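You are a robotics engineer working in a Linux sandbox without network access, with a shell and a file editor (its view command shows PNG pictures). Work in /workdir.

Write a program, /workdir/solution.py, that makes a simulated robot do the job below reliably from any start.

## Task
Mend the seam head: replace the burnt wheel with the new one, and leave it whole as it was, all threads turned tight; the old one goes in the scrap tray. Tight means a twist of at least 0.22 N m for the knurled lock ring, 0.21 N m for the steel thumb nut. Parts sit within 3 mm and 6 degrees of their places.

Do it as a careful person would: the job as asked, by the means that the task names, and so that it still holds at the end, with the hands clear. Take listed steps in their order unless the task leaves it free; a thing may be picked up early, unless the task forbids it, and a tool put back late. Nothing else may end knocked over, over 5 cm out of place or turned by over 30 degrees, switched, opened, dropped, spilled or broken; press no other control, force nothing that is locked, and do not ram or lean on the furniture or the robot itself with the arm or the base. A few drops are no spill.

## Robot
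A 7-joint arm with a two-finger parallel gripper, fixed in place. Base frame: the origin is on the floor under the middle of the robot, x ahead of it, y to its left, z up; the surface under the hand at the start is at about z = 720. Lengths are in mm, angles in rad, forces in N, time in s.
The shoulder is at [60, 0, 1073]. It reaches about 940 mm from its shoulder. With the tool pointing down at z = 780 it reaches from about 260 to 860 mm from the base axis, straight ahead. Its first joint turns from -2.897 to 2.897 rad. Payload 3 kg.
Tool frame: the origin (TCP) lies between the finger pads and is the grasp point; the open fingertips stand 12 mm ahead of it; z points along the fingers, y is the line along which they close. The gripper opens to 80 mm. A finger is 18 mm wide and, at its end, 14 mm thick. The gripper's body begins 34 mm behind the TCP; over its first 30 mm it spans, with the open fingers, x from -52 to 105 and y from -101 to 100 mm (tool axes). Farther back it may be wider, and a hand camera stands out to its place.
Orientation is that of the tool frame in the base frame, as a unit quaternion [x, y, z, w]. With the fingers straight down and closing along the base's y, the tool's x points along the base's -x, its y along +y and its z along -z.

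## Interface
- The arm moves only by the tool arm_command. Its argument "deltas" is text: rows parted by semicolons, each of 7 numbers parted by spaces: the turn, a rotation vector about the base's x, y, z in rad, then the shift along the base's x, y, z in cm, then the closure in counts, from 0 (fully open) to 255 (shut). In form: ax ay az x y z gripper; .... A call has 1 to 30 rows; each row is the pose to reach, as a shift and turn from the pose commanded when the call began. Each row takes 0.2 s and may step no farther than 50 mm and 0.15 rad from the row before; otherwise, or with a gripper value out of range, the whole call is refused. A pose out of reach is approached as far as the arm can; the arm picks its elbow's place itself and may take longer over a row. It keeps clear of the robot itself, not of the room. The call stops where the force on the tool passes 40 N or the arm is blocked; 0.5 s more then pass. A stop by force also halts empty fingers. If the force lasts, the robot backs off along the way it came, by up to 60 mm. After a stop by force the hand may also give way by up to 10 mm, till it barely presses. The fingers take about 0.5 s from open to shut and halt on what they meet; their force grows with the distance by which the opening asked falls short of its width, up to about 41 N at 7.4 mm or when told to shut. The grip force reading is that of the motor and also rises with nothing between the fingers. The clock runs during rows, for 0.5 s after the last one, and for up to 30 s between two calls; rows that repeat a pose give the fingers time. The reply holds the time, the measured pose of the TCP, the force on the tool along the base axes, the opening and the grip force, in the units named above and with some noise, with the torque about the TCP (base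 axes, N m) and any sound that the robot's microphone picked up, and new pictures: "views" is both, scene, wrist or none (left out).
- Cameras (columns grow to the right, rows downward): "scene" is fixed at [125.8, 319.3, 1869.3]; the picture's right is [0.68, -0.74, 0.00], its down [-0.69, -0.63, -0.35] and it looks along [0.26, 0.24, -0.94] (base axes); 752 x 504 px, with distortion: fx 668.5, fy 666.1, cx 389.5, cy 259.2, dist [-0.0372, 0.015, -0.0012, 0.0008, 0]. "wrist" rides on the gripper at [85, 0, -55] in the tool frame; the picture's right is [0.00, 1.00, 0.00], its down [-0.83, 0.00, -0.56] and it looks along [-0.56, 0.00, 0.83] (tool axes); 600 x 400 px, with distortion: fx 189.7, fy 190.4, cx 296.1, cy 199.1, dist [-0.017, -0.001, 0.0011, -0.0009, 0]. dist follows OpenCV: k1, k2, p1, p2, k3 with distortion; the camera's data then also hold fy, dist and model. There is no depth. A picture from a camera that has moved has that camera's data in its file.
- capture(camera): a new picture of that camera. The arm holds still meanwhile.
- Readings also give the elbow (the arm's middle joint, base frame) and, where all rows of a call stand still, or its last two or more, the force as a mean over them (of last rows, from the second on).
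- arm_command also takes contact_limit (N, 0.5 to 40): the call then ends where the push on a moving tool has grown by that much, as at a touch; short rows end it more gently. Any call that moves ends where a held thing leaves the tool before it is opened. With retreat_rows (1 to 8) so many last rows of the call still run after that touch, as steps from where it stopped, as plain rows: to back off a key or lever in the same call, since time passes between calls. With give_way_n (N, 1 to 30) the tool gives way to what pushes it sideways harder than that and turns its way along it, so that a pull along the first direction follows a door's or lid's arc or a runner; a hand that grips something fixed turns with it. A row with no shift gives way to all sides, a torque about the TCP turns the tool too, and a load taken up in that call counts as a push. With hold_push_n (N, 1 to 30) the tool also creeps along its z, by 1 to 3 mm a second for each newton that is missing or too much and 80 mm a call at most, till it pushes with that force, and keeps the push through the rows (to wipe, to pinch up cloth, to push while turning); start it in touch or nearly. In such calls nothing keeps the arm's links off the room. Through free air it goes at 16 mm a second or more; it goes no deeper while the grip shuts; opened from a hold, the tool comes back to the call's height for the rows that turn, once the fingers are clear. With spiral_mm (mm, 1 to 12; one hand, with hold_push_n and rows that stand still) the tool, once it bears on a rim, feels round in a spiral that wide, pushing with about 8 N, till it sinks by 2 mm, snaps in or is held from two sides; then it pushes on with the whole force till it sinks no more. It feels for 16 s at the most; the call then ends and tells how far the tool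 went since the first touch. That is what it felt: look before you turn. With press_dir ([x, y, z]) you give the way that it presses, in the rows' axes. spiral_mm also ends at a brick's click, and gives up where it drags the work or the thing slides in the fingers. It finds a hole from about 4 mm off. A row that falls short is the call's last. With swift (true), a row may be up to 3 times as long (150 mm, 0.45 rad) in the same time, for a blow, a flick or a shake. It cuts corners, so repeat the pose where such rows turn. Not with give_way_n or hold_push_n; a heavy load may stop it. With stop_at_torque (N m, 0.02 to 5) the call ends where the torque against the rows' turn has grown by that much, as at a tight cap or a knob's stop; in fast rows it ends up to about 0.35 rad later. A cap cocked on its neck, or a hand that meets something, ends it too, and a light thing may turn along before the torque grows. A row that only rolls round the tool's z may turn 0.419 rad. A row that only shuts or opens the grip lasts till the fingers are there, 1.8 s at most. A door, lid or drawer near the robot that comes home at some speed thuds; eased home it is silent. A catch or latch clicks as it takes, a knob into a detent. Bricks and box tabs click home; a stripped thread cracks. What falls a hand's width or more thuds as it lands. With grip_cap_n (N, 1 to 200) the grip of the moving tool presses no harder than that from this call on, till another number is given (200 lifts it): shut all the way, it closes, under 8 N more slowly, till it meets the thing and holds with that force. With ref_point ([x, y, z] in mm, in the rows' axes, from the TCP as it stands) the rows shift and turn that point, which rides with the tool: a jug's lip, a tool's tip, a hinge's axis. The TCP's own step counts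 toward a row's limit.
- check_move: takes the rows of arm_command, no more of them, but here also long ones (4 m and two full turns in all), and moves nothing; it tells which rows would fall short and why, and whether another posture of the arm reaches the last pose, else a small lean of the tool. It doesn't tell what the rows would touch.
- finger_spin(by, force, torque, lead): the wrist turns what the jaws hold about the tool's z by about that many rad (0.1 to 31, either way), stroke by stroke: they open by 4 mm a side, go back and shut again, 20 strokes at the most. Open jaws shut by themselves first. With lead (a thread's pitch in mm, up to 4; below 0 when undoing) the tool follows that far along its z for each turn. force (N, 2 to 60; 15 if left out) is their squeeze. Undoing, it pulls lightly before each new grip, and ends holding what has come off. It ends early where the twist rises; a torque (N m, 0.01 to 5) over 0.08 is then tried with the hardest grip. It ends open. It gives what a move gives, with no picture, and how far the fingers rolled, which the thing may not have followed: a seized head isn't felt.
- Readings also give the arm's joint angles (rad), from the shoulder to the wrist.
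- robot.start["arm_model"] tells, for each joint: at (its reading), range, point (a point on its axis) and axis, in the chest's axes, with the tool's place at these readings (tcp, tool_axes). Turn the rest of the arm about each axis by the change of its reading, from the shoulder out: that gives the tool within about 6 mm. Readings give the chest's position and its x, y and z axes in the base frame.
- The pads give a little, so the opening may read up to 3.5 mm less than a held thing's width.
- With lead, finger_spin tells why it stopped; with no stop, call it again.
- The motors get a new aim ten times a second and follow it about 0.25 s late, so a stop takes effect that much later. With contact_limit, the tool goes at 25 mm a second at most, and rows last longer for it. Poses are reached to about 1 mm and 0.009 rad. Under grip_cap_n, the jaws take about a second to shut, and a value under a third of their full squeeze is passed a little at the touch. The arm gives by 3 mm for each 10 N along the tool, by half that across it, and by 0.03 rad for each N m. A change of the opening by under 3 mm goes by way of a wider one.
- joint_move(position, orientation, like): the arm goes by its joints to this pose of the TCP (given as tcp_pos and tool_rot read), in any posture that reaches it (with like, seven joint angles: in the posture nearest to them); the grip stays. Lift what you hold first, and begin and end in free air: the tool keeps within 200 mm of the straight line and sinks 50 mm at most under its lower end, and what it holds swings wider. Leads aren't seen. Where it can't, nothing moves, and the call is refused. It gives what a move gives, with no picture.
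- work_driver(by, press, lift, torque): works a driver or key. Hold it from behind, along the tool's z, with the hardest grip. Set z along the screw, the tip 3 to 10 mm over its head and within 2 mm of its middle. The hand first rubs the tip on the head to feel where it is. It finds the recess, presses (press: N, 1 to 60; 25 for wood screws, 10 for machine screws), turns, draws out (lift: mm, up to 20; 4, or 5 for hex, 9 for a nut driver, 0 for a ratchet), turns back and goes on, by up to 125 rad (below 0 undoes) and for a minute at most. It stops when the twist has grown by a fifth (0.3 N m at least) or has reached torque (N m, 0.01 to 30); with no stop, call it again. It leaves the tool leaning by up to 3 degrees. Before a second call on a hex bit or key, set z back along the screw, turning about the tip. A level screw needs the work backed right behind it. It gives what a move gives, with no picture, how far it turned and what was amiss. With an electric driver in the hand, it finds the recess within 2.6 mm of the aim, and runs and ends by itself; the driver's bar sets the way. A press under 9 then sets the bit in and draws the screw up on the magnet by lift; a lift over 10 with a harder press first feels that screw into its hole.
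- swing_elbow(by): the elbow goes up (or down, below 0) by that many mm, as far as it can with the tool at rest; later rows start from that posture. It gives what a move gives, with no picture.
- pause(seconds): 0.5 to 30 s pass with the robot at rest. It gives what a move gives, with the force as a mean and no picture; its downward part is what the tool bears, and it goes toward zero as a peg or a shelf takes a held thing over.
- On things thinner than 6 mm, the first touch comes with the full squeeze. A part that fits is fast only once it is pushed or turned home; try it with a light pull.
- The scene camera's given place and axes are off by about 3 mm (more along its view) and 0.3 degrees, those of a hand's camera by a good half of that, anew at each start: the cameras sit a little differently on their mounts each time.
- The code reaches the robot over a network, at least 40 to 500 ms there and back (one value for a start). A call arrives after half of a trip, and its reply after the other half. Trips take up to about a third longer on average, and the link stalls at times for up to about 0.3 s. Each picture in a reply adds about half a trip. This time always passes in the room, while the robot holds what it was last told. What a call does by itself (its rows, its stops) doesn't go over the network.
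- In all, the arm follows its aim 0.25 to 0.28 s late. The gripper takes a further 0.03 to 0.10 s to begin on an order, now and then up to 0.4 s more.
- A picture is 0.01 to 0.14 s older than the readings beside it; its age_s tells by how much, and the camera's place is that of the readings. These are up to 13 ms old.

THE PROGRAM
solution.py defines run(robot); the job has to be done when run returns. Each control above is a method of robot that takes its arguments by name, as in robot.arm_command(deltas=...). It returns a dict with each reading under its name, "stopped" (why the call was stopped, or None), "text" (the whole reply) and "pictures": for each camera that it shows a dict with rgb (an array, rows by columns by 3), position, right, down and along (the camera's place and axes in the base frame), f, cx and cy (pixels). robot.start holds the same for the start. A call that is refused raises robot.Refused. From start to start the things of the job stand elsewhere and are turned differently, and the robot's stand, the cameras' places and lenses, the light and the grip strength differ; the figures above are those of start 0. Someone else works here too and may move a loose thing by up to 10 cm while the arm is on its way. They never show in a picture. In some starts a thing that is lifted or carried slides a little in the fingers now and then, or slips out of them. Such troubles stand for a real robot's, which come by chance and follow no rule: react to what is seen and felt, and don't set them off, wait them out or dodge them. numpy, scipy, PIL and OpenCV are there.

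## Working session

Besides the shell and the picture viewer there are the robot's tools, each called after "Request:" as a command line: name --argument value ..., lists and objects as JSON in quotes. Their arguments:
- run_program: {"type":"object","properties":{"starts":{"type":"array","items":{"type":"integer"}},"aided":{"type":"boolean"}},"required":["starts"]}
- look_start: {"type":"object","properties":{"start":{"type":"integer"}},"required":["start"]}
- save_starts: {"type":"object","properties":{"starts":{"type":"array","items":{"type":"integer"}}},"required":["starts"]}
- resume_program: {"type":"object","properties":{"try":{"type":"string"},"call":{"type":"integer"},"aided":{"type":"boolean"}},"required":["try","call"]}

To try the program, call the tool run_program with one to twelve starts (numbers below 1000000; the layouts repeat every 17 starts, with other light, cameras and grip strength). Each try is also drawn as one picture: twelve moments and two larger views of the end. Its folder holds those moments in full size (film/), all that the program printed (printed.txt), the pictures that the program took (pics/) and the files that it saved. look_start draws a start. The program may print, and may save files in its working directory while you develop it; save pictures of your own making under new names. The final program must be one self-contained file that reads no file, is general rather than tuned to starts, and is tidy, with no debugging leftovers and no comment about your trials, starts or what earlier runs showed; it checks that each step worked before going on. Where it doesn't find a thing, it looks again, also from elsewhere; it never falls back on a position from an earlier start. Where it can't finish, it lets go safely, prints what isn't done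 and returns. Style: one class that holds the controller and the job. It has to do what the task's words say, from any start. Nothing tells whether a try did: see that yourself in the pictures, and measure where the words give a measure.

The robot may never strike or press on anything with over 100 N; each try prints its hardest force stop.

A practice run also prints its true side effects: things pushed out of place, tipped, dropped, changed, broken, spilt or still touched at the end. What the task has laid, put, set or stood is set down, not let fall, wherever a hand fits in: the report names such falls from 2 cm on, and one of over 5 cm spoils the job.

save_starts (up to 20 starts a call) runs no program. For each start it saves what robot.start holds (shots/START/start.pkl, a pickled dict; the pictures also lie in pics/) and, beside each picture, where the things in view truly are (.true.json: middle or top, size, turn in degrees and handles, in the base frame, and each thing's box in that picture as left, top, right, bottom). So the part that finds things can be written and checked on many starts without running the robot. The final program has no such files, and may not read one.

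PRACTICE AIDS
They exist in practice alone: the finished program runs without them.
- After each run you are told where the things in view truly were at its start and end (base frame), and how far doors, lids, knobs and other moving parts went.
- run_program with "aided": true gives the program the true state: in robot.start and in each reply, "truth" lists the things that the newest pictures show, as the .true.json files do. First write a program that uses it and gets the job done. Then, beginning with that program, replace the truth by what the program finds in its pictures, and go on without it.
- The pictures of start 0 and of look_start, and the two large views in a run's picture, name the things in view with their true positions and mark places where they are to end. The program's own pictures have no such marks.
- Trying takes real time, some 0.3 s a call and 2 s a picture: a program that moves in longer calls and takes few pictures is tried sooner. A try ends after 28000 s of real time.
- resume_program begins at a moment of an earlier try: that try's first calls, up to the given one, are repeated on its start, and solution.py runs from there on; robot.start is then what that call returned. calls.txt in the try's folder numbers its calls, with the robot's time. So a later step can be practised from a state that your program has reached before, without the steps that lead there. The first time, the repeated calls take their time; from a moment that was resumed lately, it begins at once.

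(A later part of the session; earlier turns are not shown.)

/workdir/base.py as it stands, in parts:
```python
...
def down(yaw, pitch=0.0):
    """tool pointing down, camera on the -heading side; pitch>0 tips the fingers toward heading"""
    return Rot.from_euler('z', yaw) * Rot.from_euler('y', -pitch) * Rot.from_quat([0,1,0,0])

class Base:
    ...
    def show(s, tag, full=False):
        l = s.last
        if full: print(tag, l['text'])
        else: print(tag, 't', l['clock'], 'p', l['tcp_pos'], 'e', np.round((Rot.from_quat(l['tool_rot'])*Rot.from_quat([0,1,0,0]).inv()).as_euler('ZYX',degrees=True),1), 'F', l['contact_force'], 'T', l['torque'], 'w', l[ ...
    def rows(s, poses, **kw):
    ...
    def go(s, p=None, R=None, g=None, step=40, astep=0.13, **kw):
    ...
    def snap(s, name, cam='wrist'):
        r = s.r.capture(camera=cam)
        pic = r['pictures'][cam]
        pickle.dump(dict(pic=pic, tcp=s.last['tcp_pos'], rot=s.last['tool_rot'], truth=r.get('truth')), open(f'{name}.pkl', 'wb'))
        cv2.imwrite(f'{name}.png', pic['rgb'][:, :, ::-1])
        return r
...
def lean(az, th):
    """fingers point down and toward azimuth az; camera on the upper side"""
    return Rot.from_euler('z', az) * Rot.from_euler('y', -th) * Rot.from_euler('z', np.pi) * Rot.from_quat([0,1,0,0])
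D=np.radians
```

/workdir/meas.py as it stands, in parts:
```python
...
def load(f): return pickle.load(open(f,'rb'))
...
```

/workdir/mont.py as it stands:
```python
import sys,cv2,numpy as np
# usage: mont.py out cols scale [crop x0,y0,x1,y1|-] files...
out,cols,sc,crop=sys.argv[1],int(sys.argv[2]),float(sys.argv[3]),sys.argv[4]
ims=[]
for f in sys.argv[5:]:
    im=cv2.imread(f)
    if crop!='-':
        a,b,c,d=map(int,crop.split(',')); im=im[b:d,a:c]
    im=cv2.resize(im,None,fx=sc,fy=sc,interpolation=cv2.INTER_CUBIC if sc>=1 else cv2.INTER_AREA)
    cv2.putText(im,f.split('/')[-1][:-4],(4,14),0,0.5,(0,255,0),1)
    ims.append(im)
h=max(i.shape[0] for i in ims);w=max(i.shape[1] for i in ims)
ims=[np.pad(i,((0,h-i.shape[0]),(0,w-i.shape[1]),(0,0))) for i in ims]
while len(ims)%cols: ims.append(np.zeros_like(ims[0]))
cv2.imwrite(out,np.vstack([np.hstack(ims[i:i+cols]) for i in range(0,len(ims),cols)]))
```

View /workdir/pics/a.png

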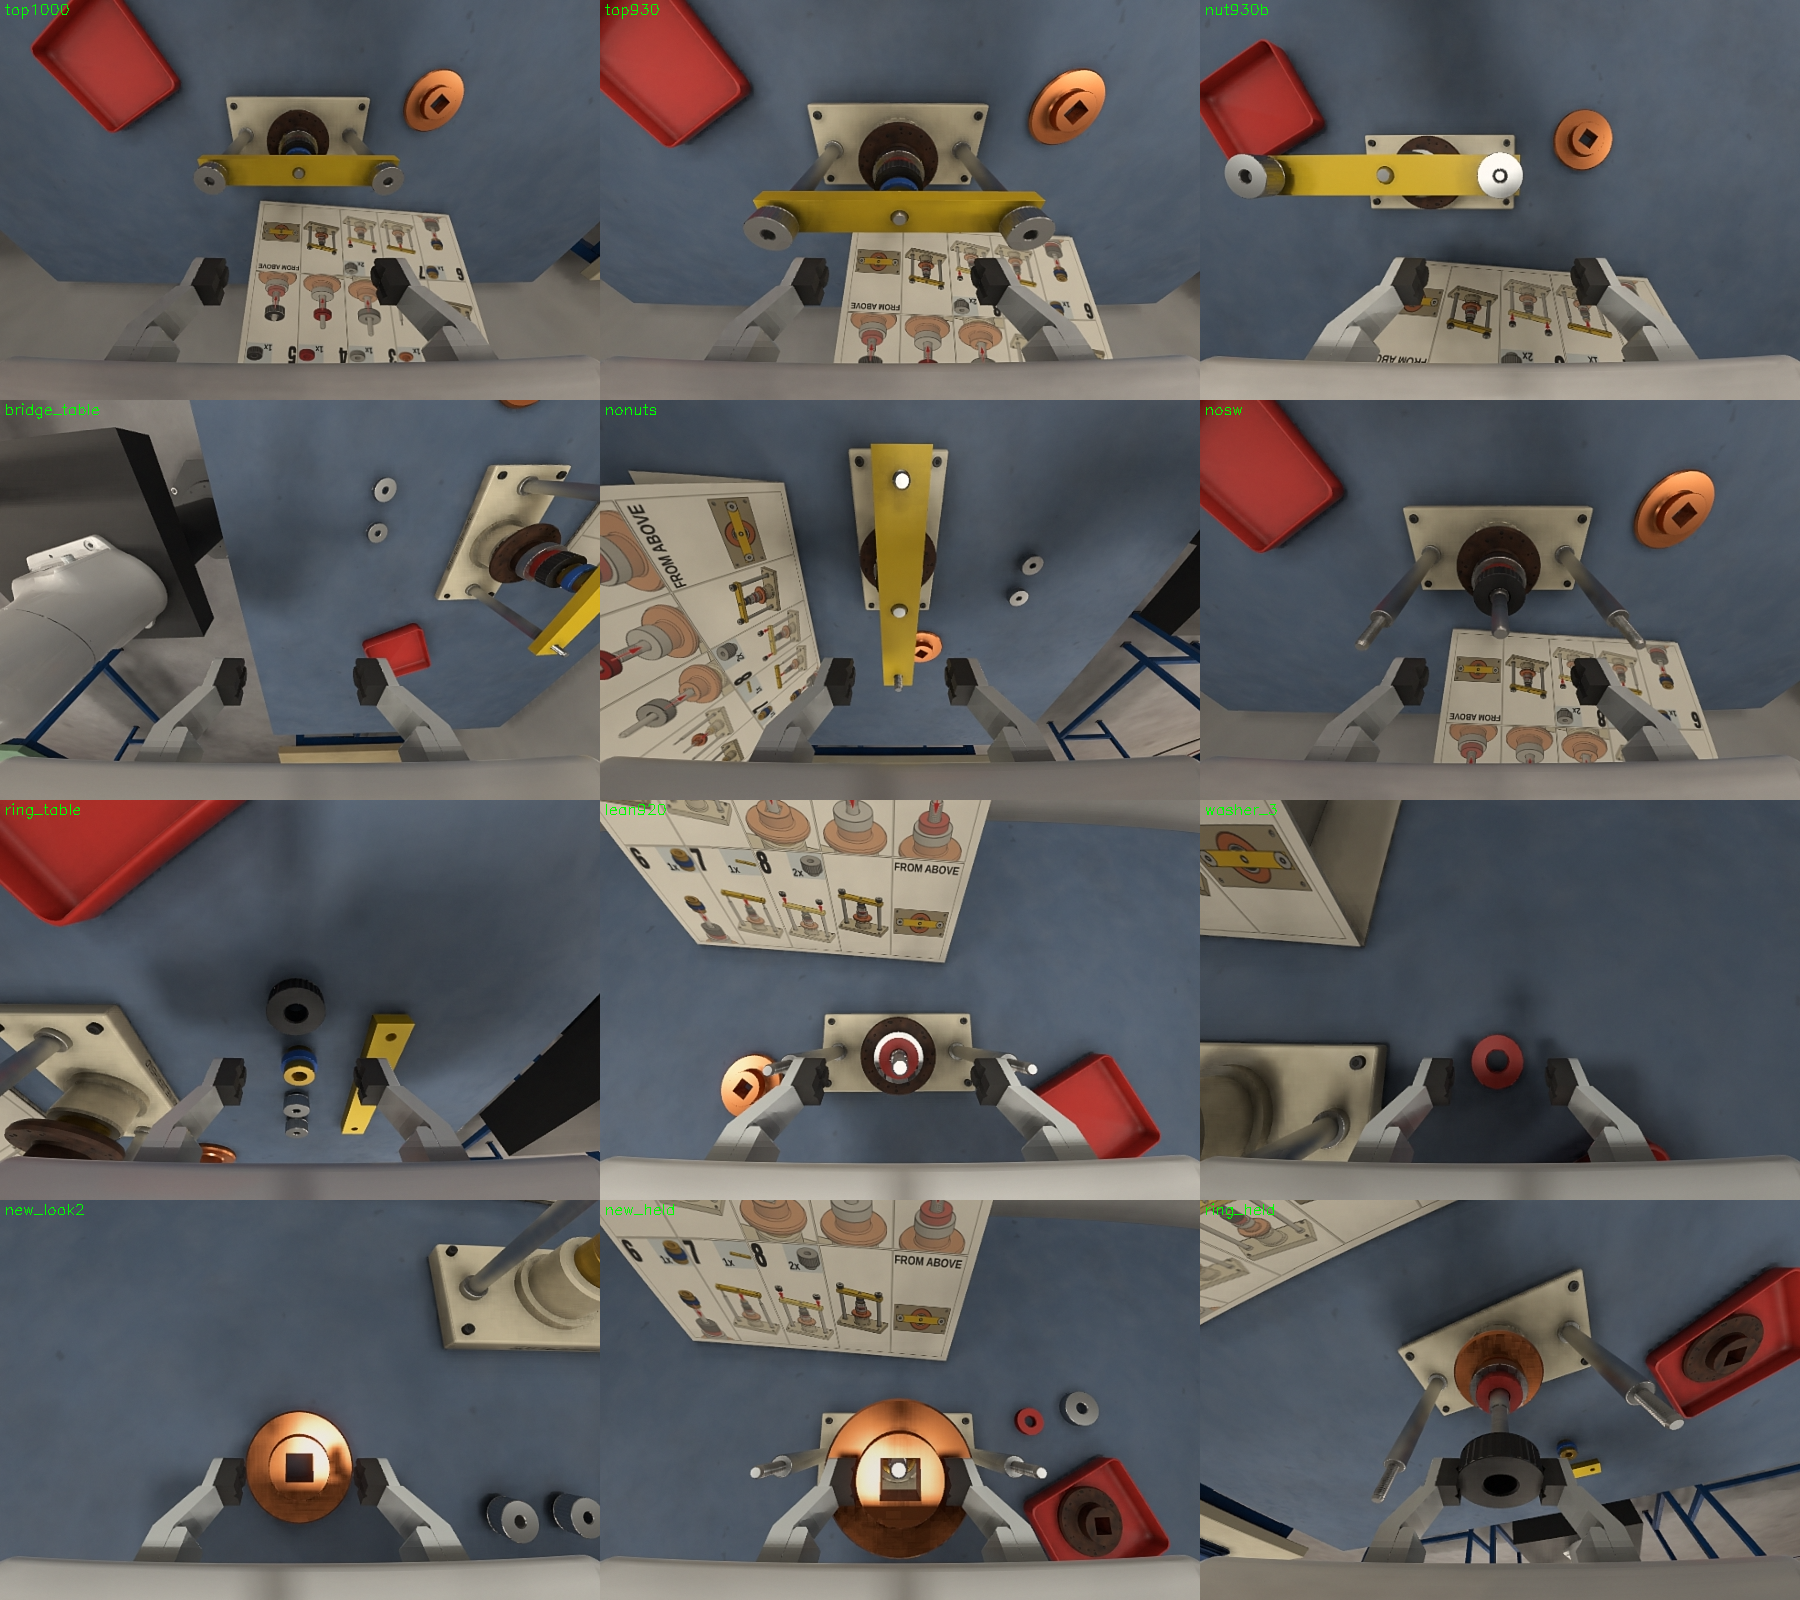

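```bash
cd /workdir && python3 - <<'E'
import pickle,json,numpy as np
d=pickle.load(open('runs/011_start7/new_look2.pkl','rb'))
print({k:v for k,v in d['pic'].items() if k!='rgb'}, d['tcp'], d['rot'])
for i in range(17):
    s=pickle.load(open(f'shots/{i}/start.pkl','rb'))
    p=s['pictures']['scene']
    print(i,s['tcp_pos'],np.round(p['position']),p['f'],p['dist'],p['rgb'].shape)
print(s.keys())
print(s['arm_model'])
print(json.load(open('shots/11/pics/000_scene.true.json')))
E
grep -h leaflet -r shots/*/pics/*.true.json | head -2 | cut -c1-300
```

```text
{'position': array([560.5, 299.4, 890.6]), 'right': array([-5.0e-04, -1.0e+00, -2.6e-03]), 'down': array([-9.827e-01,  9.000e-04, -1.852e-01]), 'along': array([ 0.1852,  0.0025, -0.9827]), 'f': 189.7, 'cx': 296.1, 'cy': 199.1, 'fy': 190.4, 'dist': array([-0.017 , -0.001 ,  0.0011, -0.0009,  0.    ]), 'model': 'radial', 'age_s': 0.05} [539.2, 301.0, 790.4] [0.924, -0.001, 0.382, -0.001]
0 [154.6, 489.1, 1079.6] [ 126.  319. 1869.] 668.5 [-0.0372  0.015  -0.0012  0.0008  0.    ] (504, 752, 3)
1 [375.4, 273.0, 1137.0] [ 434.  366. 1805.] 484.9 [-0.0372  0.015  -0.0012  0.0008  0.    ] (504, 752, 3)
2 [402.9, 188.9, 1101.6] [ 194.  -17. 1762.] 668.5 [-0.0372  0.015  -0.0012  0.0008  0.    ] (504, 752, 3)
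3 [293.8, 425.1, 1124.9] [ 270.  313. 1822.] 668.5 [-0.0372  0.015  -0.0012  0.0008  0.    ] (504, 752, 3)
4 [393.0, 118.5, 1087.8] [ -88. -400. 1468.] 668.5 [-0.0372  0.015  -0.0012  0.0008  0.    ] (504, 752, 3)
5 [435.6, -46.6, 1121.5] [ 331.  133. 1760.] 660.9 [-0.0372  0.015  -0.0012  0.0008  0.    ] (504, 752, 3)
6 [420.4, -252.7, 1087.7] [ 188. 1046. 1726.] 668.5 [-0.0372  0.015  -0.0012  0.0008  0.    ] (504, 752, 3)
7 [367.3, -120.8, 1100.6] [ 356.   77. 1823.] 668.5 [-0.0372  0.015  -0.0012  0.0008  0.    ] (504, 752, 3)
8 [283.2, -274.1, 1165.9] [-156.  819. 1684.] 668.5 [-0.0372  0.015  -0.0012  0.0008  0.    ] (504, 752, 3)
9 [406.8, -264.5, 1156.6] [ 276.  113. 1804.] 627.7 [-0.0372  0.015  -0.0012  0.0008  0.    ] (504, 752, 3)
10 [381.1, 274.3, 1171.0] [-355.  539. 1565.] 650.2 [-0.0372  0.015  -0.0012  0.0008  0.    ] (504, 752, 3)
11 [482.2, 278.0, 1082.5] [ 334.  162. 2190.] 668.5 [-0.0372  0.015  -0.0012  0.0008  0.    ] (504, 752, 3)
12 [337.1, 447.2, 1074.9] [ 324.  239. 1820.] 668.5 [-0.0372  0.015  -0.0012  0.0008  0.    ] (504, 752, 3)
13 [334.5, 232.5, 1118.1] [ 298.   73. 1826.] 668.5 [-0.0372  0.015  -0.0012  0.0008  0.    ] (504, 752, 3)
14 [328.8, 343.6, 1136.5] [ 385.  118. 1856.] 668.5 [-0.0372  0.015  -0.0012  0.0008  0.    ] (504, 752, 3)
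15 [401.4, 87.0, 1104.9] [ 144. -572. 1521.] 496.1 [-0.0372  0.015  -0.0012  0.0008  0.    ] (504, 752, 3)
16 [446.5, 283.5, 1093.8] [ 159.  303. 1889.] 608.8 [-0.0372  0.015  -0.0012  0.0008  0.    ] (504, 752, 3)
dict_keys(['stopped', 'text', 'clock', 'tcp_pos', 'tool_rot', 'contact_force', 'torque', 'gripper_width', 'finger_force', 'joint angles', 'elbow', 'chest position', 'chest axes', 'pictures', 'arm_model'])
{'at': [0.61523, -0.22096, 0.01658, 2.25758, 0.00401, 1.10514, 0.62971], 'range': [[-2.86234, 2.86234], [-1.72788, 1.72788], [-2.86234, 2.86234], [0.10472, 3.03687], [-2.86234, 2.86234], [-0.57596, 3.12414], [-3.64774, 2.07694]], 'point': [[60.0, 0.0, 0.0], [60.0, 0.0, 0.0], [3.4, -40.0, 308.3], [68.4, 7.6, 326.4], [375.4, 231.7, 227.6], [375.4, 231.7, 227.6], [446.5, 283.5, 120.6]], 'axis': [[0.0, 0.0, 1.0], [-0.5772, 0.8166, 0.0], [-0.179, -0.1265, 0.9757], [-0.5903, 0.8072, -0.0036], [0.7221, 0.5261, -0.4492], [-0.5888, 0.8083, 0.0], [-0.0001, -0.0001, -1.0]], 'slides': [False, False, False, False, False, False, False], 'tcp': [446.5, 283.5, 20.6], 'tool_axes': [[-1.0, 0.0001, 0.0001], [0.0001, 1.0, -0.0001], [-0.0001, -0.0001, -1.0]]}
{'time_s': 0.0, 'things': [{'name': 'new wheel', 'centre': [442.0, 736.0, 731.0], 'size': [89.0, 89.0, 22.0], 'yaw': -175.0, 'tilt': 0, 'foot_top_z': [720.0, 742.0], 'box': [285, 186, 323, 222]}, {'name': 'clamp flange', 'centre': [530.0, 530.0, 808.0], 'size': [52.0, 52.0, 12.0], 'yaw': -45.0, 'tilt': 0, 'foot_top_z': [802.0, 814.0], 'box': [367, 245, 391, 261]}, {'name': 'fibre washer', 'centre': [530.0, 530.0, 818.0], 'size': [40.0, 40.0, 9.0], 'yaw': -45.0, 'tilt': 0, 'foot_top_z': [814.0, 823.0]}, {'name': 'water swivel', 'centre': [530.0, 530.0, 854.0], 'size': [34.0, 34.0, 24.0], 'yaw': -45.0, 'tilt': 0, 'foot_top_z':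 [842.0, 866.0], 'box': [372, 247, 384, 251]}, {'name': 'bearing bridge', 'centre': [530.0, 530.0, 873.0], 'size': [200.0, 30.0, 12.0], 'yaw': -45.0, 'tilt': 0, 'foot_top_z': [867.0, 879.0], 'box': [330, 224, 428, 260]}, {'name': 'knurled lock ring', 'centre': [530.0, 530.0, 831.0], 'size': [44.0, 44.0, 15.0], 'yaw': -45.0, 'tilt': 0, 'foot_top_z': [823.0, 838.0], 'box': [369, 246, 389, 257]}, {'name': 'steel thumb nut', 'centre': [470.0, 590.0, 888.0], 'size': [30.0, 30.0, 18.0], 'yaw': -45.0, 'tilt': 0, 'foot_top_z': [879.0, 897.0], 'box': [332, 220, 346, 235]}, {'name': 'steel thumb nut', 'centre': [590.0, 470.0, 888.0], 'size': [30.0, 30.0, 18.0], 'yaw': -45.0, 'tilt': 0, 'foot_top_z': [879.0, 897.0], 'box': [412, 240, 427, 256]}, {'name': 'burnt wheel', 'centre': [530.0, 530.0, 791.0], 'size': [89.0, 89.0, 22.0], 'yaw': -45.0, 'tilt': 0, 'foot_top_z': [780.0, 802.0], 'box': [359, 233, 400, 272]}, {'name': 'scrap tray', 'top': [732.0, 284.0, 724.0], 'size': [144.0, 124.0], 'yaw': -66.0}, {'name': 'scrap tray', 'centre': [732.0, 284.0, 732.0], 'size': [150.0, 130.0, 25.0], 'yaw': -66.0, 'tilt': 0, 'foot_top_z': [720.0, 745.0], 'box': [471, 267, 556, 349]}]}
```

```bash
mkdir -p /workdir/dev && cd /workdir && cat > s1.py <<'E'
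def run(robot):
    b = Base(robot)
    t = robot.start['truth']
    br = [x for x in t if x['name']=='bearing bridge'][0]
    c = np.array(br['centre'][:2]); az = D(br['yaw']+90)
    u = np.array([np.cos(az),np.sin(az)])
    def P(du,z): return [*(c+u*du), z]
    def roll(a0,a1):
        n=int(np.ceil(abs(a1-a0)/0.4))
        b.rows([(b.p,down(a0+(a1-a0)*k/n),0) for k in range(1,n+1)]+[(b.p,down(a1),0)])
    b.go(P(-60,1040), down(az)); b.snap('v0'); b.show('v0')
    b.go(P(0,950)); b.snap('v1')
    roll(az,az-D(90)); b.snap('v2'); b.show('v2')
    roll(az-D(90),az+D(90)); b.snap('v3'); b.show('v3')
    roll(az+D(90),az+D(180)); b.snap('v4'); b.show('v4'); print(b.last['joint angles'])
    b.go(P(-40,935), lean(az,D(45))); b.snap('v5'); b.show('v5'); print(b.last['joint angles'])
    b.snap('s5','scene')
E
cat base.py s1.py > solution.py
```

```text
(no output)
```

Request:
run_program --starts '[0,1,2,3,5,6,10,15]' --aided true

```text
start 0: the program ran to its end; ended at 15 s after 13 calls; force stops 0; side effects: none; picture: runs/015_start0/film.png
truly, at the start (base frame, mm): new wheel middle [468.0, 423.0, 731.0], turned 7.0 degrees; clamp flange middle [566.0, 566.0, 808.0], turned -45.0 degrees; fibre washer middle [566.0, 566.0, 818.0], turned -45.0 degrees; water swivel middle [566.0, 566.0, 854.0], turned -45.0 degrees; bearing bridge middle [566.0, 566.0, 873.0], turned -45.0 degrees; knurled lock ring middle [566.0, 566.0, 831.0], turned -45.0 degrees; steel thumb nut middle [506.0, 626.0, 888.0], turned -45.0 degrees; steel thumb nut middle [626.0, 506.0, 888.0], turned -45.0 degrees; burnt wheel middle [566.0, 566.0, 791.0], turned -45.0 degrees; scrap tray top [752.0, 429.0, 724.0], turned -84.0 degrees
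truly, at the end (base frame, mm): new wheel middle [468.0, 423.0, 731.0], turned 7.0 degrees; clamp flange middle [566.0, 566.0, 808.0], turned -45.0 degrees; water swivel middle [566.0, 566.0, 854.0], turned -45.0 degrees; bearing bridge middle [566.0, 566.0, 873.0], turned -45.0 degrees; knurled lock ring middle [566.0, 566.0, 831.0], turned -45.0 degrees; steel thumb nut middle [506.0, 626.0, 888.0], turned -45.0 degrees; steel thumb nut middle [626.0, 506.0, 888.0], turned -45.0 degrees; burnt wheel middle [566.0, 566.0, 791.0], turned -45.0 degrees; scrap tray top [752.0, 429.0, 724.0], turned -84.0 degrees; scrap tray middle [752.0, 429.0, 732.0], turned -84.0 degrees; leaflet middle [471.0, 920.0, 853.0], turned -62.0 degrees
v0 t 2.7 p [521.1, 523.4, 1039.6] e [44.9  0.   0.3] F [-0.6, 0.5, 0.1] T [-0.06, -0.02, -0.01] w 79.9 ff 0.0 stop 
v2 t 6.7 p [565.5, 565.9, 949.2] e [-45.2   0.1  -0.3] F [-0.2, 0.5, 1.0] T [-0.04, 0.03, -0.01] w 79.9 ff 0.0 stop 
v3 t 9.7 p [566.1, 566.2, 950.3] e [135.3   0.1   0.1] F [0.3, 0.6, 1.6] T [0.0, 0.02, 0.01] w 79.9 ff 0.1 stop 
v4 t 11.9 p [565.8, 566.5, 950.1] e [-134.8    0.1    0. ] F [1.1, 1.3, 0.6] T [0.0, 0.02, -0.02] w 79.9 ff 0.1 stop 
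[0.621, 0.838, 0.347, 1.161, -0.279, 1.185, -2.964]
v5 t 14.5 p [538.8, 536.7, 935.7] e [-135.7   45.2   -0.5] F [0.8, 0.3, -0.6] T [-0.01, 0.01, 0.0] w 79.9 ff 0.1 stop 
[1.023, 0.572, -0.312, 1.967, -0.674, -0.223, -2.372]

start 1: the program ran to its end; ended at 17 s after 13 calls; force stops 0; side effects: none; picture: runs/015_start1/film.png
truly, at the start (base frame, mm): new wheel middle [305.0, 610.0, 731.0], turned -130.0 degrees; clamp flange middle [460.0, 601.0, 808.0], turned -45.0 degrees; fibre washer middle [460.0, 601.0, 818.0], turned -45.0 degrees; water swivel middle [460.0, 601.0, 854.0], turned -45.0 degrees; bearing bridge middle [460.0, 601.0, 873.0], turned -45.0 degrees; knurled lock ring middle [460.0, 601.0, 831.0], turned -45.0 degrees; steel thumb nut middle [400.0, 661.0, 888.0], turned -45.0 degrees; steel thumb nut middle [520.0, 541.0, 888.0], turned -45.0 degrees; burnt wheel middle [460.0, 601.0, 791.0], turned -45.0 degrees; scrap tray top [583.0, 409.0, 724.0], turned -67.0 degrees
truly, at the end (base frame, mm): new wheel middle [305.0, 610.0, 731.0], turned -130.0 degrees; clamp flange middle [460.0, 601.0, 808.0], turned -45.0 degrees; water swivel middle [460.0, 601.0, 854.0], turned -45.0 degrees; bearing bridge middle [460.0, 601.0, 873.0], turned -45.0 degrees; knurled lock ring middle [460.0, 601.0, 831.0], turned -45.0 degrees; steel thumb nut middle [400.0, 661.0, 888.0], turned -45.0 degrees; steel thumb nut middle [520.0, 541.0, 888.0], turned -45.0 degrees; burnt wheel middle [460.0, 601.0, 791.0], turned -45.0 degrees; scrap tray top [583.0, 409.0, 724.0], turned -67.0 degrees; scrap tray middle [583.0, 409.0, 732.0], turned -67.0 degrees; leaflet middle [557.0, 911.0, 853.0], turned -32.0 degrees
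v0 t 3.1 p [417.7, 558.7, 1041.6] e [44.9 -0.1 -0. ] F [0.0, -0.7, 0.1] T [0.04, -0.02, 0.02] w 79.7 ff 0.1 stop 
v2 t 8.0 p [460.2, 601.4, 949.6] e [-44.9   0.2   0.2] F [0.3, -0.7, -0.2] T [-0.04, 0.03, -0.02] w 79.7 ff 0.0 stop 
v3 t 11.0 p [460.0, 601.4, 949.9] e [135.2   0.    0.1] F [-0.4, 0.3, 0.7] T [-0.01, -0.03, 0.0] w 79.7 ff 0.0 stop 
v4 t 13.2 p [460.0, 601.4, 950.5] e [-134.8    0.     0.3] F [0.2, 0.4, -0.2] T [0.0, 0.01, -0.03] w 79.7 ff 0.0 stop 
[0.494, 0.78, 0.679, 1.398, -0.513, 1.141, -2.683]
v5 t 15.9 p [431.9, 572.7, 935.6] e [-135.1   45.1   -0.5] F [0.1, 1.1, 1.8] T [-0.06, -0.02, 0.0] w 79.7 ff 0.0 stop 
[0.791, 0.469, 0.112, 1.911, -1.799, 0.108, -1.302]

start 2: the program ran to its end; ended at 18 s after 13 calls; force stops 0; side effects: none; picture: runs/015_start2/film.png
truly, at the start (base frame, mm): new wheel middle [667.0, 198.0, 731.0], turned 162.0 degrees; clamp flange middle [650.0, 0.0, 808.0], turned -90.0 degrees; fibre washer middle [650.0, 0.0, 818.0], turned -90.0 degrees; water swivel middle [650.0, 0.0, 854.0], turned -90.0 degrees; bearing bridge middle [650.0, 0.0, 873.0], turned -90.0 degrees; knurled lock ring middle [650.0, 0.0, 831.0], turned -90.0 degrees; steel thumb nut middle [650.0, 85.0, 888.0], turned -90.0 degrees; steel thumb nut middle [650.0, -85.0, 888.0], turned -90.0 degrees; burnt wheel middle [650.0, 0.0, 791.0], turned -90.0 degrees; scrap tray top [555.0, -237.0, 724.0], turned -119.0 degrees
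truly, at the end (base frame, mm): new wheel middle [667.0, 198.0, 731.0], turned 162.0 degrees; clamp flange middle [650.0, 0.0, 808.0], turned -90.0 degrees; water swivel middle [650.0, 0.0, 854.0], turned -90.0 degrees; bearing bridge middle [650.0, 0.0, 873.0], turned -90.0 degrees; knurled lock ring middle [650.0, 0.0, 831.0], turned -90.0 degrees; steel thumb nut middle [650.0, 85.0, 888.0], turned -90.0 degrees; steel thumb nut middle [650.0, -85.0, 888.0], turned -90.0 degrees; burnt wheel middle [650.0, 0.0, 791.0], turned -90.0 degrees; scrap tray top [555.0, -237.0, 724.0], turned -119.0 degrees; leaflet middle [859.0, 99.0, 853.0], turned -96.0 degrees; scrap tray middle [555.0, -237.0, 732.0], turned -119.0 degrees
v0 t 2.9 p [591.3, -2.0, 1039.0] e [0. 0. 0.] F [-0.8, 0.6, 1.2] T [0.02, -0.02, 0.0] w 79.9 ff 0.0 stop 
v2 t 8.2 p [649.3, 0.2, 951.5] e [-90.3   0.    0.2] F [-0.1, -0.2, -0.3] T [-0.02, -0.01, 0.0] w 79.9 ff 0.0 stop 
v3 t 11.4 p [649.2, -0.6, 950.6] e [90.2 -0.2  0.2] F [0.1, -0.4, 0.3] T [-0.03, -0.02, -0.04] w 79.9 ff 0.0 stop 
v4 t 13.9 p [650.0, -0.1, 950.3] e [-179.9   -0.1    0.2] F [0.1, -0.7, 1.2] T [0.02, 0.04, -0.02] w 79.9 ff 0.0 stop 
[-0.061, 0.269, 0.063, 2.044, -0.026, 0.831, -3.124]
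v5 t 16.9 p [610.9, -1.2, 936.3] e [179.7  44.9  -0.1] F [0.2, -0.5, 0.6] T [0.0, 0.02, 0.0] w 79.9 ff 0.1 stop 
[0.093, 0.222, -0.108, 2.62, -0.052, -0.482, -3.084]

start 3: the program ran to its end; ended at 15 s after 13 calls; force stops 0; side effects: none; picture: runs/015_start3/film.png
truly, at the start (base frame, mm): new wheel middle [652.0, 518.0, 731.0], turned -113.0 degrees; clamp flange middle [650.0, 250.0, 808.0], turned -90.0 degrees; fibre washer middle [650.0, 250.0, 818.0], turned -90.0 degrees; water swivel middle [650.0, 250.0, 854.0], turned -90.0 degrees; bearing bridge middle [650.0, 250.0, 873.0], turned -90.0 degrees; knurled lock ring middle [650.0, 250.0, 831.0], turned -90.0 degrees; steel thumb nut middle [650.0, 335.0, 888.0], turned -90.0 degrees; steel thumb nut middle [650.0, 165.0, 888.0], turned -90.0 degrees; burnt wheel middle [650.0, 250.0, 791.0], turned -90.0 degrees; scrap tray top [769.0, 43.0, 724.0], turned -116.0 degrees
truly, at the end (base frame, mm): new wheel middle [652.0, 518.0, 731.0], turned -113.0 degrees; clamp flange middle [650.0, 250.0, 808.0], turned -90.0 degrees; water swivel middle [650.0, 250.0, 854.0], turned -90.0 degrees; bearing bridge middle [650.0, 250.0, 873.0], turned -90.0 degrees; knurled lock ring middle [650.0, 250.0, 831.0], turned -90.0 degrees; steel thumb nut middle [650.0, 335.0, 888.0], turned -90.0 degrees; steel thumb nut middle [650.0, 165.0, 888.0], turned -90.0 degrees; burnt wheel middle [650.0, 250.0, 791.0], turned -90.0 degrees; scrap tray top [769.0, 43.0, 724.0], turned -116.0 degrees; scrap tray middle [769.0, 43.0, 732.0], turned -116.0 degrees; leaflet middle [902.0, 438.0, 853.0], turned -104.0 degrees
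v0 t 2.5 p [589.4, 249.8, 1039.4] e [0.1 0.2 0.1] F [-0.2, -0.9, 0.3] T [0.02, -0.02, -0.04] w 79.7 ff 0.1 stop 
v2 t 6.2 p [649.7, 251.0, 950.6] e [-90.    0.    0.2] F [1.0, 0.1, -0.3] T [0.0, -0.01, 0.01] w 79.7 ff 0.1 stop 
v3 t 9.1 p [649.8, 249.2, 950.5] e [90.2  0.2  0. ] F [0.0, 0.1, -0.6] T [-0.01, 0.0, -0.02] w 79.7 ff 0.1 stop 
v4 t 11.2 p [649.8, 250.6, 949.5] e [-179.8   -0.1    0.2] F [-0.1, -0.1, 1.3] T [-0.04, -0.02, 0.03] w 79.7 ff 0.2 stop 
[0.274, 0.412, 0.141, 1.831, -0.075, 0.908, -2.695]
v5 t 14.0 p [610.4, 250.3, 935.3] e [179.8  45.   -0.2] F [0.6, 0.3, -0.1] T [0.01, 0.04, 0.04] w 79.7 ff 0.0 stop 
[0.925, 0.311, -0.579, 2.178, -1.773, 0.134, -0.983]

start 5: the program ran to its end; ended at 17 s after 13 calls; force stops 0; side effects: none; picture: runs/015_start5/film.png
truly, at the start (base frame, mm): new wheel middle [586.0, 288.0, 731.0], turned 4.0 degrees; clamp flange middle [700.0, 200.0, 808.0], turned -90.0 degrees; fibre washer middle [700.0, 200.0, 818.0], turned -90.0 degrees; water swivel middle [700.0, 200.0, 854.0], turned -90.0 degrees; bearing bridge middle [700.0, 200.0, 873.0], turned -90.0 degrees; knurled lock ring middle [700.0, 200.0, 831.0], turned -90.0 degrees; steel thumb nut middle [700.0, 285.0, 888.0], turned -90.0 degrees; steel thumb nut middle [700.0, 115.0, 888.0], turned -90.0 degrees; burnt wheel middle [700.0, 200.0, 791.0], turned -90.0 degrees; scrap tray top [809.0, -21.0, 724.0], turned -93.0 degrees
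truly, at the end (base frame, mm): new wheel middle [586.0, 288.0, 731.0], turned 4.0 degrees; clamp flange middle [700.0, 200.0, 808.0], turned -90.0 degrees; water swivel middle [700.0, 200.0, 854.0], turned -90.0 degrees; bearing bridge middle [700.0, 200.0, 873.0], turned -90.0 degrees; knurled lock ring middle [700.0, 200.0, 831.0], turned -90.0 degrees; steel thumb nut middle [700.0, 285.0, 888.0], turned -90.0 degrees; steel thumb nut middle [700.0, 115.0, 888.0], turned -90.0 degrees; burnt wheel middle [700.0, 200.0, 791.0], turned -90.0 degrees; scrap tray top [809.0, -21.0, 724.0], turned -93.0 degrees; leaflet middle [896.0, 307.0, 853.0], turned -95.0 degrees; scrap tray middle [809.0, -21.0, 732.0], turned -93.0 degrees
v0 t 3.2 p [639.8, 199.3, 1040.5] e [0. 0. 0.] F [-0.2, 0.3, -0.4] T [-0.01, 0.0, -0.02] w 79.8 ff 0.0 stop 
v2 t 8.1 p [700.2, 200.1, 950.3] e [-90.2   0.1   0.2] F [0.2, 0.3, 0.7] T [0.0, -0.02, 0.02] w 79.8 ff 0.1 stop 
v3 t 11.3 p [699.8, 199.8, 950.0] e [90.3  0.2  0. ] F [0.3, -0.7, -0.6] T [0.03, 0.02, -0.03] w 79.8 ff 0.0 stop 
v4 t 13.5 p [700.2, 200.2, 950.6] e [-179.9   -0.1   -0.1] F [-0.1, 1.2, -0.4] T [0.0, -0.02, -0.03] w 79.8 ff 0.1 stop 
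[-0.302, 0.62, 0.724, 1.677, -0.466, 1.025, -2.566]
v5 t 16.1 p [659.8, 199.6, 934.8] e [179.6  45.2  -0.3] F [1.5, 0.9, 0.1] T [0.01, 0.03, 0.01] w 79.8 ff 0.1 stop 
[0.009, 0.344, 0.257, 2.1, -1.88, 0.248, -1.133]

start 6: the program ran to its end; ended at 16 s after 13 calls; force stops 0; side effects: none; picture: runs/015_start6/film.png
truly, at the start (base frame, mm): new wheel middle [713.0, 353.0, 731.0], turned 43.0 degrees; clamp flange middle [650.0, 150.0, 808.0], turned -90.0 degrees; fibre washer middle [650.0, 150.0, 818.0], turned -90.0 degrees; water swivel middle [650.0, 150.0, 854.0], turned -90.0 degrees; bearing bridge middle [650.0, 150.0, 873.0], turned -90.0 degrees; knurled lock ring middle [650.0, 150.0, 831.0], turned -90.0 degrees; steel thumb nut middle [650.0, 235.0, 888.0], turned -90.0 degrees; steel thumb nut middle [650.0, 65.0, 888.0], turned -90.0 degrees; burnt wheel middle [650.0, 150.0, 791.0], turned -90.0 degrees; scrap tray top [711.0, -38.0, 724.0], turned -87.0 degrees
truly, at the end (base frame, mm): new wheel middle [713.0, 353.0, 731.0], turned 43.0 degrees; clamp flange middle [650.0, 150.0, 808.0], turned -90.0 degrees; fibre washer middle [650.0, 150.0, 818.0], turned -90.0 degrees; water swivel middle [650.0, 150.0, 854.0], turned -90.0 degrees; bearing bridge middle [650.0, 150.0, 873.0], turned -90.0 degrees; knurled lock ring middle [650.0, 150.0, 831.0], turned -90.0 degrees; steel thumb nut middle [650.0, 235.0, 888.0], turned -90.0 degrees; steel thumb nut middle [650.0, 65.0, 888.0], turned -90.0 degrees; burnt wheel middle [650.0, 150.0, 791.0], turned -90.0 degrees; scrap tray top [711.0, -38.0, 724.0], turned -87.0 degrees; scrap tray middle [711.0, -38.0, 732.0], turned -87.0 degrees; leaflet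 middle [927.0, 340.0, 853.0], turned -95.0 degrees
v0 t 3.6 p [590.3, 151.7, 1040.7] e [0.  0.  0.1] F [0.2, 1.0, -0.1] T [-0.01, 0.01, 0.0] w 79.9 ff 0.1 stop 
v2 t 7.7 p [649.4, 149.1, 950.6] e [-90.    0.    0.2] F [0.2, -0.3, 0.6] T [-0.02, -0.01, -0.01] w 79.9 ff 0.0 stop 
v3 t 10.3 p [649.8, 149.8, 950.5] e [90.2  0.1  0.2] F [0.7, -0.6, 0.2] T [0.0, 0.03, -0.01] w 79.9 ff 0.1 stop 
v4 t 12.1 p [650.2, 149.3, 949.8] e [-179.9   -0.     0.2] F [-0.7, -0.4, 0.1] T [-0.02, -0.03, -0.03] w 79.9 ff 0.0 stop 
[0.176, 0.319, 0.075, 1.969, -0.037, 0.855, -2.871]
v5 t 15.8 p [610.6, 150.4, 934.6] e [179.8  45.   -0.2] F [-0.4, 0.7, 1.2] T [0.05, 0.03, 0.03] w 79.9 ff 0.0 stop 
[1.433, 0.7, -1.332, 2.452, -0.824, -0.492, -1.766]

start 10: the program ran to its end; ended at 12 s after 13 calls; force stops 0; side effects: none; picture: runs/015_start10/film.png
truly, at the start (base frame, mm): new wheel middle [356.0, 733.0, 731.0], turned -146.0 degrees; clamp flange middle [460.0, 601.0, 808.0], turned -45.0 degrees; fibre washer middle [460.0, 601.0, 818.0], turned -45.0 degrees; water swivel middle [460.0, 601.0, 854.0], turned -45.0 degrees; bearing bridge middle [460.0, 601.0, 873.0], turned -45.0 degrees; knurled lock ring middle [460.0, 601.0, 831.0], turned -45.0 degrees; steel thumb nut middle [400.0, 661.0, 888.0], turned -45.0 degrees; steel thumb nut middle [520.0, 541.0, 888.0], turned -45.0 degrees; burnt wheel middle [460.0, 601.0, 791.0], turned -45.0 degrees; scrap tray top [658.0, 351.0, 724.0], turned -67.0 degrees
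truly, at the end (base frame, mm): new wheel middle [356.0, 733.0, 731.0], turned -146.0 degrees; clamp flange middle [460.0, 601.0, 808.0], turned -45.0 degrees; fibre washer middle [460.0, 601.0, 818.0], turned -45.0 degrees; water swivel middle [460.0, 601.0, 854.0], turned -45.0 degrees; bearing bridge middle [460.0, 601.0, 873.0], turned -45.0 degrees; knurled lock ring middle [460.0, 601.0, 831.0], turned -45.0 degrees; steel thumb nut middle [400.0, 661.0, 888.0], turned -45.0 degrees; steel thumb nut middle [520.0, 541.0, 888.0], turned -45.0 degrees; burnt wheel middle [460.0, 601.0, 791.0], turned -45.0 degrees; scrap tray top [658.0, 351.0, 724.0], turned -67.0 degrees; scrap tray middle [658.0, 351.0, 732.0], turned -67.0 degrees; leaflet middle [391.0, 945.0, 853.0], turned -45.0 degrees
v0 t 2.2 p [419.6, 562.2, 1038.3] e [45.  -0.1 -0. ] F [0.1, 0.1, 0.5] T [0.0, 0.05, -0.01] w 80.1 ff 0.0 stop 
v2 t 5.3 p [458.4, 601.6, 949.6] e [-45.    0.2   0.2] F [0.2, 0.3, -0.6] T [-0.03, 0.01, 0.0] w 80.1 ff 0.1 stop 
v3 t 7.7 p [460.2, 601.4, 949.7] e [135.    0.    0.1] F [0.0, -1.0, 0.7] T [0.0, -0.01, 0.02] w 80.1 ff 0.1 stop 
v4 t 9.4 p [459.7, 601.6, 949.8] e [-135.    -0.2    0.2] F [0.1, -0.1, 0.8] T [0.0, 0.0, 0.0] w 80.1 ff 0.0 stop 
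[0.49, 0.785, 0.686, 1.396, -0.517, 1.145, -2.681]
v5 t 11.7 p [430.9, 572.8, 935.3] e [-134.8   45.1    0. ] F [-0.1, -0.2, 0.3] T [0.0, 0.01, 0.02] w 80.1 ff 0.1 stop 
[0.791, 0.468, 0.115, 1.915, -1.794, 0.115, -1.309]

start 15: the program ran to its end; ended at 15 s after 13 calls; force stops 0; side effects: none; picture: runs/015_start15/film.png
truly, at the start (base frame, mm): new wheel middle [639.0, 222.0, 731.0], turned 81.0 degrees; clamp flange middle [650.0, 0.0, 808.0], turned -90.0 degrees; fibre washer middle [650.0, 0.0, 818.0], turned -90.0 degrees; water swivel middle [650.0, 0.0, 854.0], turned -90.0 degrees; bearing bridge middle [650.0, 0.0, 873.0], turned -90.0 degrees; knurled lock ring middle [650.0, 0.0, 831.0], turned -90.0 degrees; steel thumb nut middle [650.0, 85.0, 888.0], turned -90.0 degrees; steel thumb nut middle [650.0, -85.0, 888.0], turned -90.0 degrees; burnt wheel middle [650.0, 0.0, 791.0], turned -90.0 degrees; scrap tray top [550.0, -244.0, 724.0], turned -105.0 degrees
truly, at the end (base frame, mm): new wheel middle [639.0, 222.0, 731.0], turned 81.0 degrees; clamp flange middle [650.0, 0.0, 808.0], turned -90.0 degrees; fibre washer middle [650.0, 0.0, 818.0], turned -90.0 degrees; water swivel middle [650.0, 0.0, 854.0], turned -90.0 degrees; bearing bridge middle [650.0, 0.0, 873.0], turned -90.0 degrees; knurled lock ring middle [650.0, 0.0, 831.0], turned -90.0 degrees; steel thumb nut middle [650.0, 85.0, 888.0], turned -90.0 degrees; steel thumb nut middle [650.0, -85.0, 888.0], turned -90.0 degrees; burnt wheel middle [650.0, 0.0, 791.0], turned -90.0 degrees; scrap tray top [550.0, -244.0, 724.0], turned -105.0 degrees; leaflet middle [825.0, 115.0, 853.0], turned -92.0 degrees; scrap tray middle [550.0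, -244.0, 732.0], turned -105.0 degrees
v0 t 1.9 p [589.8, -1.4, 1040.9] e [0.  0.2 0.1] F [0.3, -0.2, 0.5] T [-0.06, 0.0, -0.01] w 80.1 ff 0.0 stop 
v2 t 5.9 p [649.6, -0.7, 950.0] e [-90.1  -0.1  -0.1] F [0.6, -0.5, -0.2] T [-0.01, -0.01, 0.01] w 80.1 ff 0.1 stop 
v3 t 8.9 p [649.6, 0.1, 950.5] e [90.2  0.2  0.1] F [-0.1, -0.5, -0.1] T [-0.03, 0.0, 0.01] w 80.1 ff 0.0 stop 
v4 t 11.1 p [649.9, -0.5, 950.4] e [-179.8   -0.     0.2] F [0.3, -0.3, -0.4] T [0.02, 0.03, -0.04] w 80.1 ff 0.0 stop 
[-0.26, 0.278, 0.271, 2.044, -0.103, 0.833, -3.075]
v5 t 13.7 p [609.4, -0.1, 936.2] e [179.7  45.   -0.4] F [1.1, -0.2, 0.3] T [0.02, 0.0, 0.01] w 80.1 ff 0.0 stop 
[0.25, 0.23, -0.288, 2.621, -0.152, -0.496, -2.981]
```

```bash
ls /workdir/runs
```

```text
002_start7
003_start7
004_start7
005_start7
006_start7
007_start7
008_start7
009_start7
010_start7
011_start7
012_start7
013_start7
014_start7
015_start0
015_start1
015_start10
015_start15
015_start2
015_start3
015_start5
015_start6
```

```bash
cd /workdir && python3 mont.py pics/a.png 3 1 - runs/015_start10/v{0,1,2,3,4,5}.png runs/015_start15/v{0,1,2,3,4,5}.png
```

```text
(no output)
```

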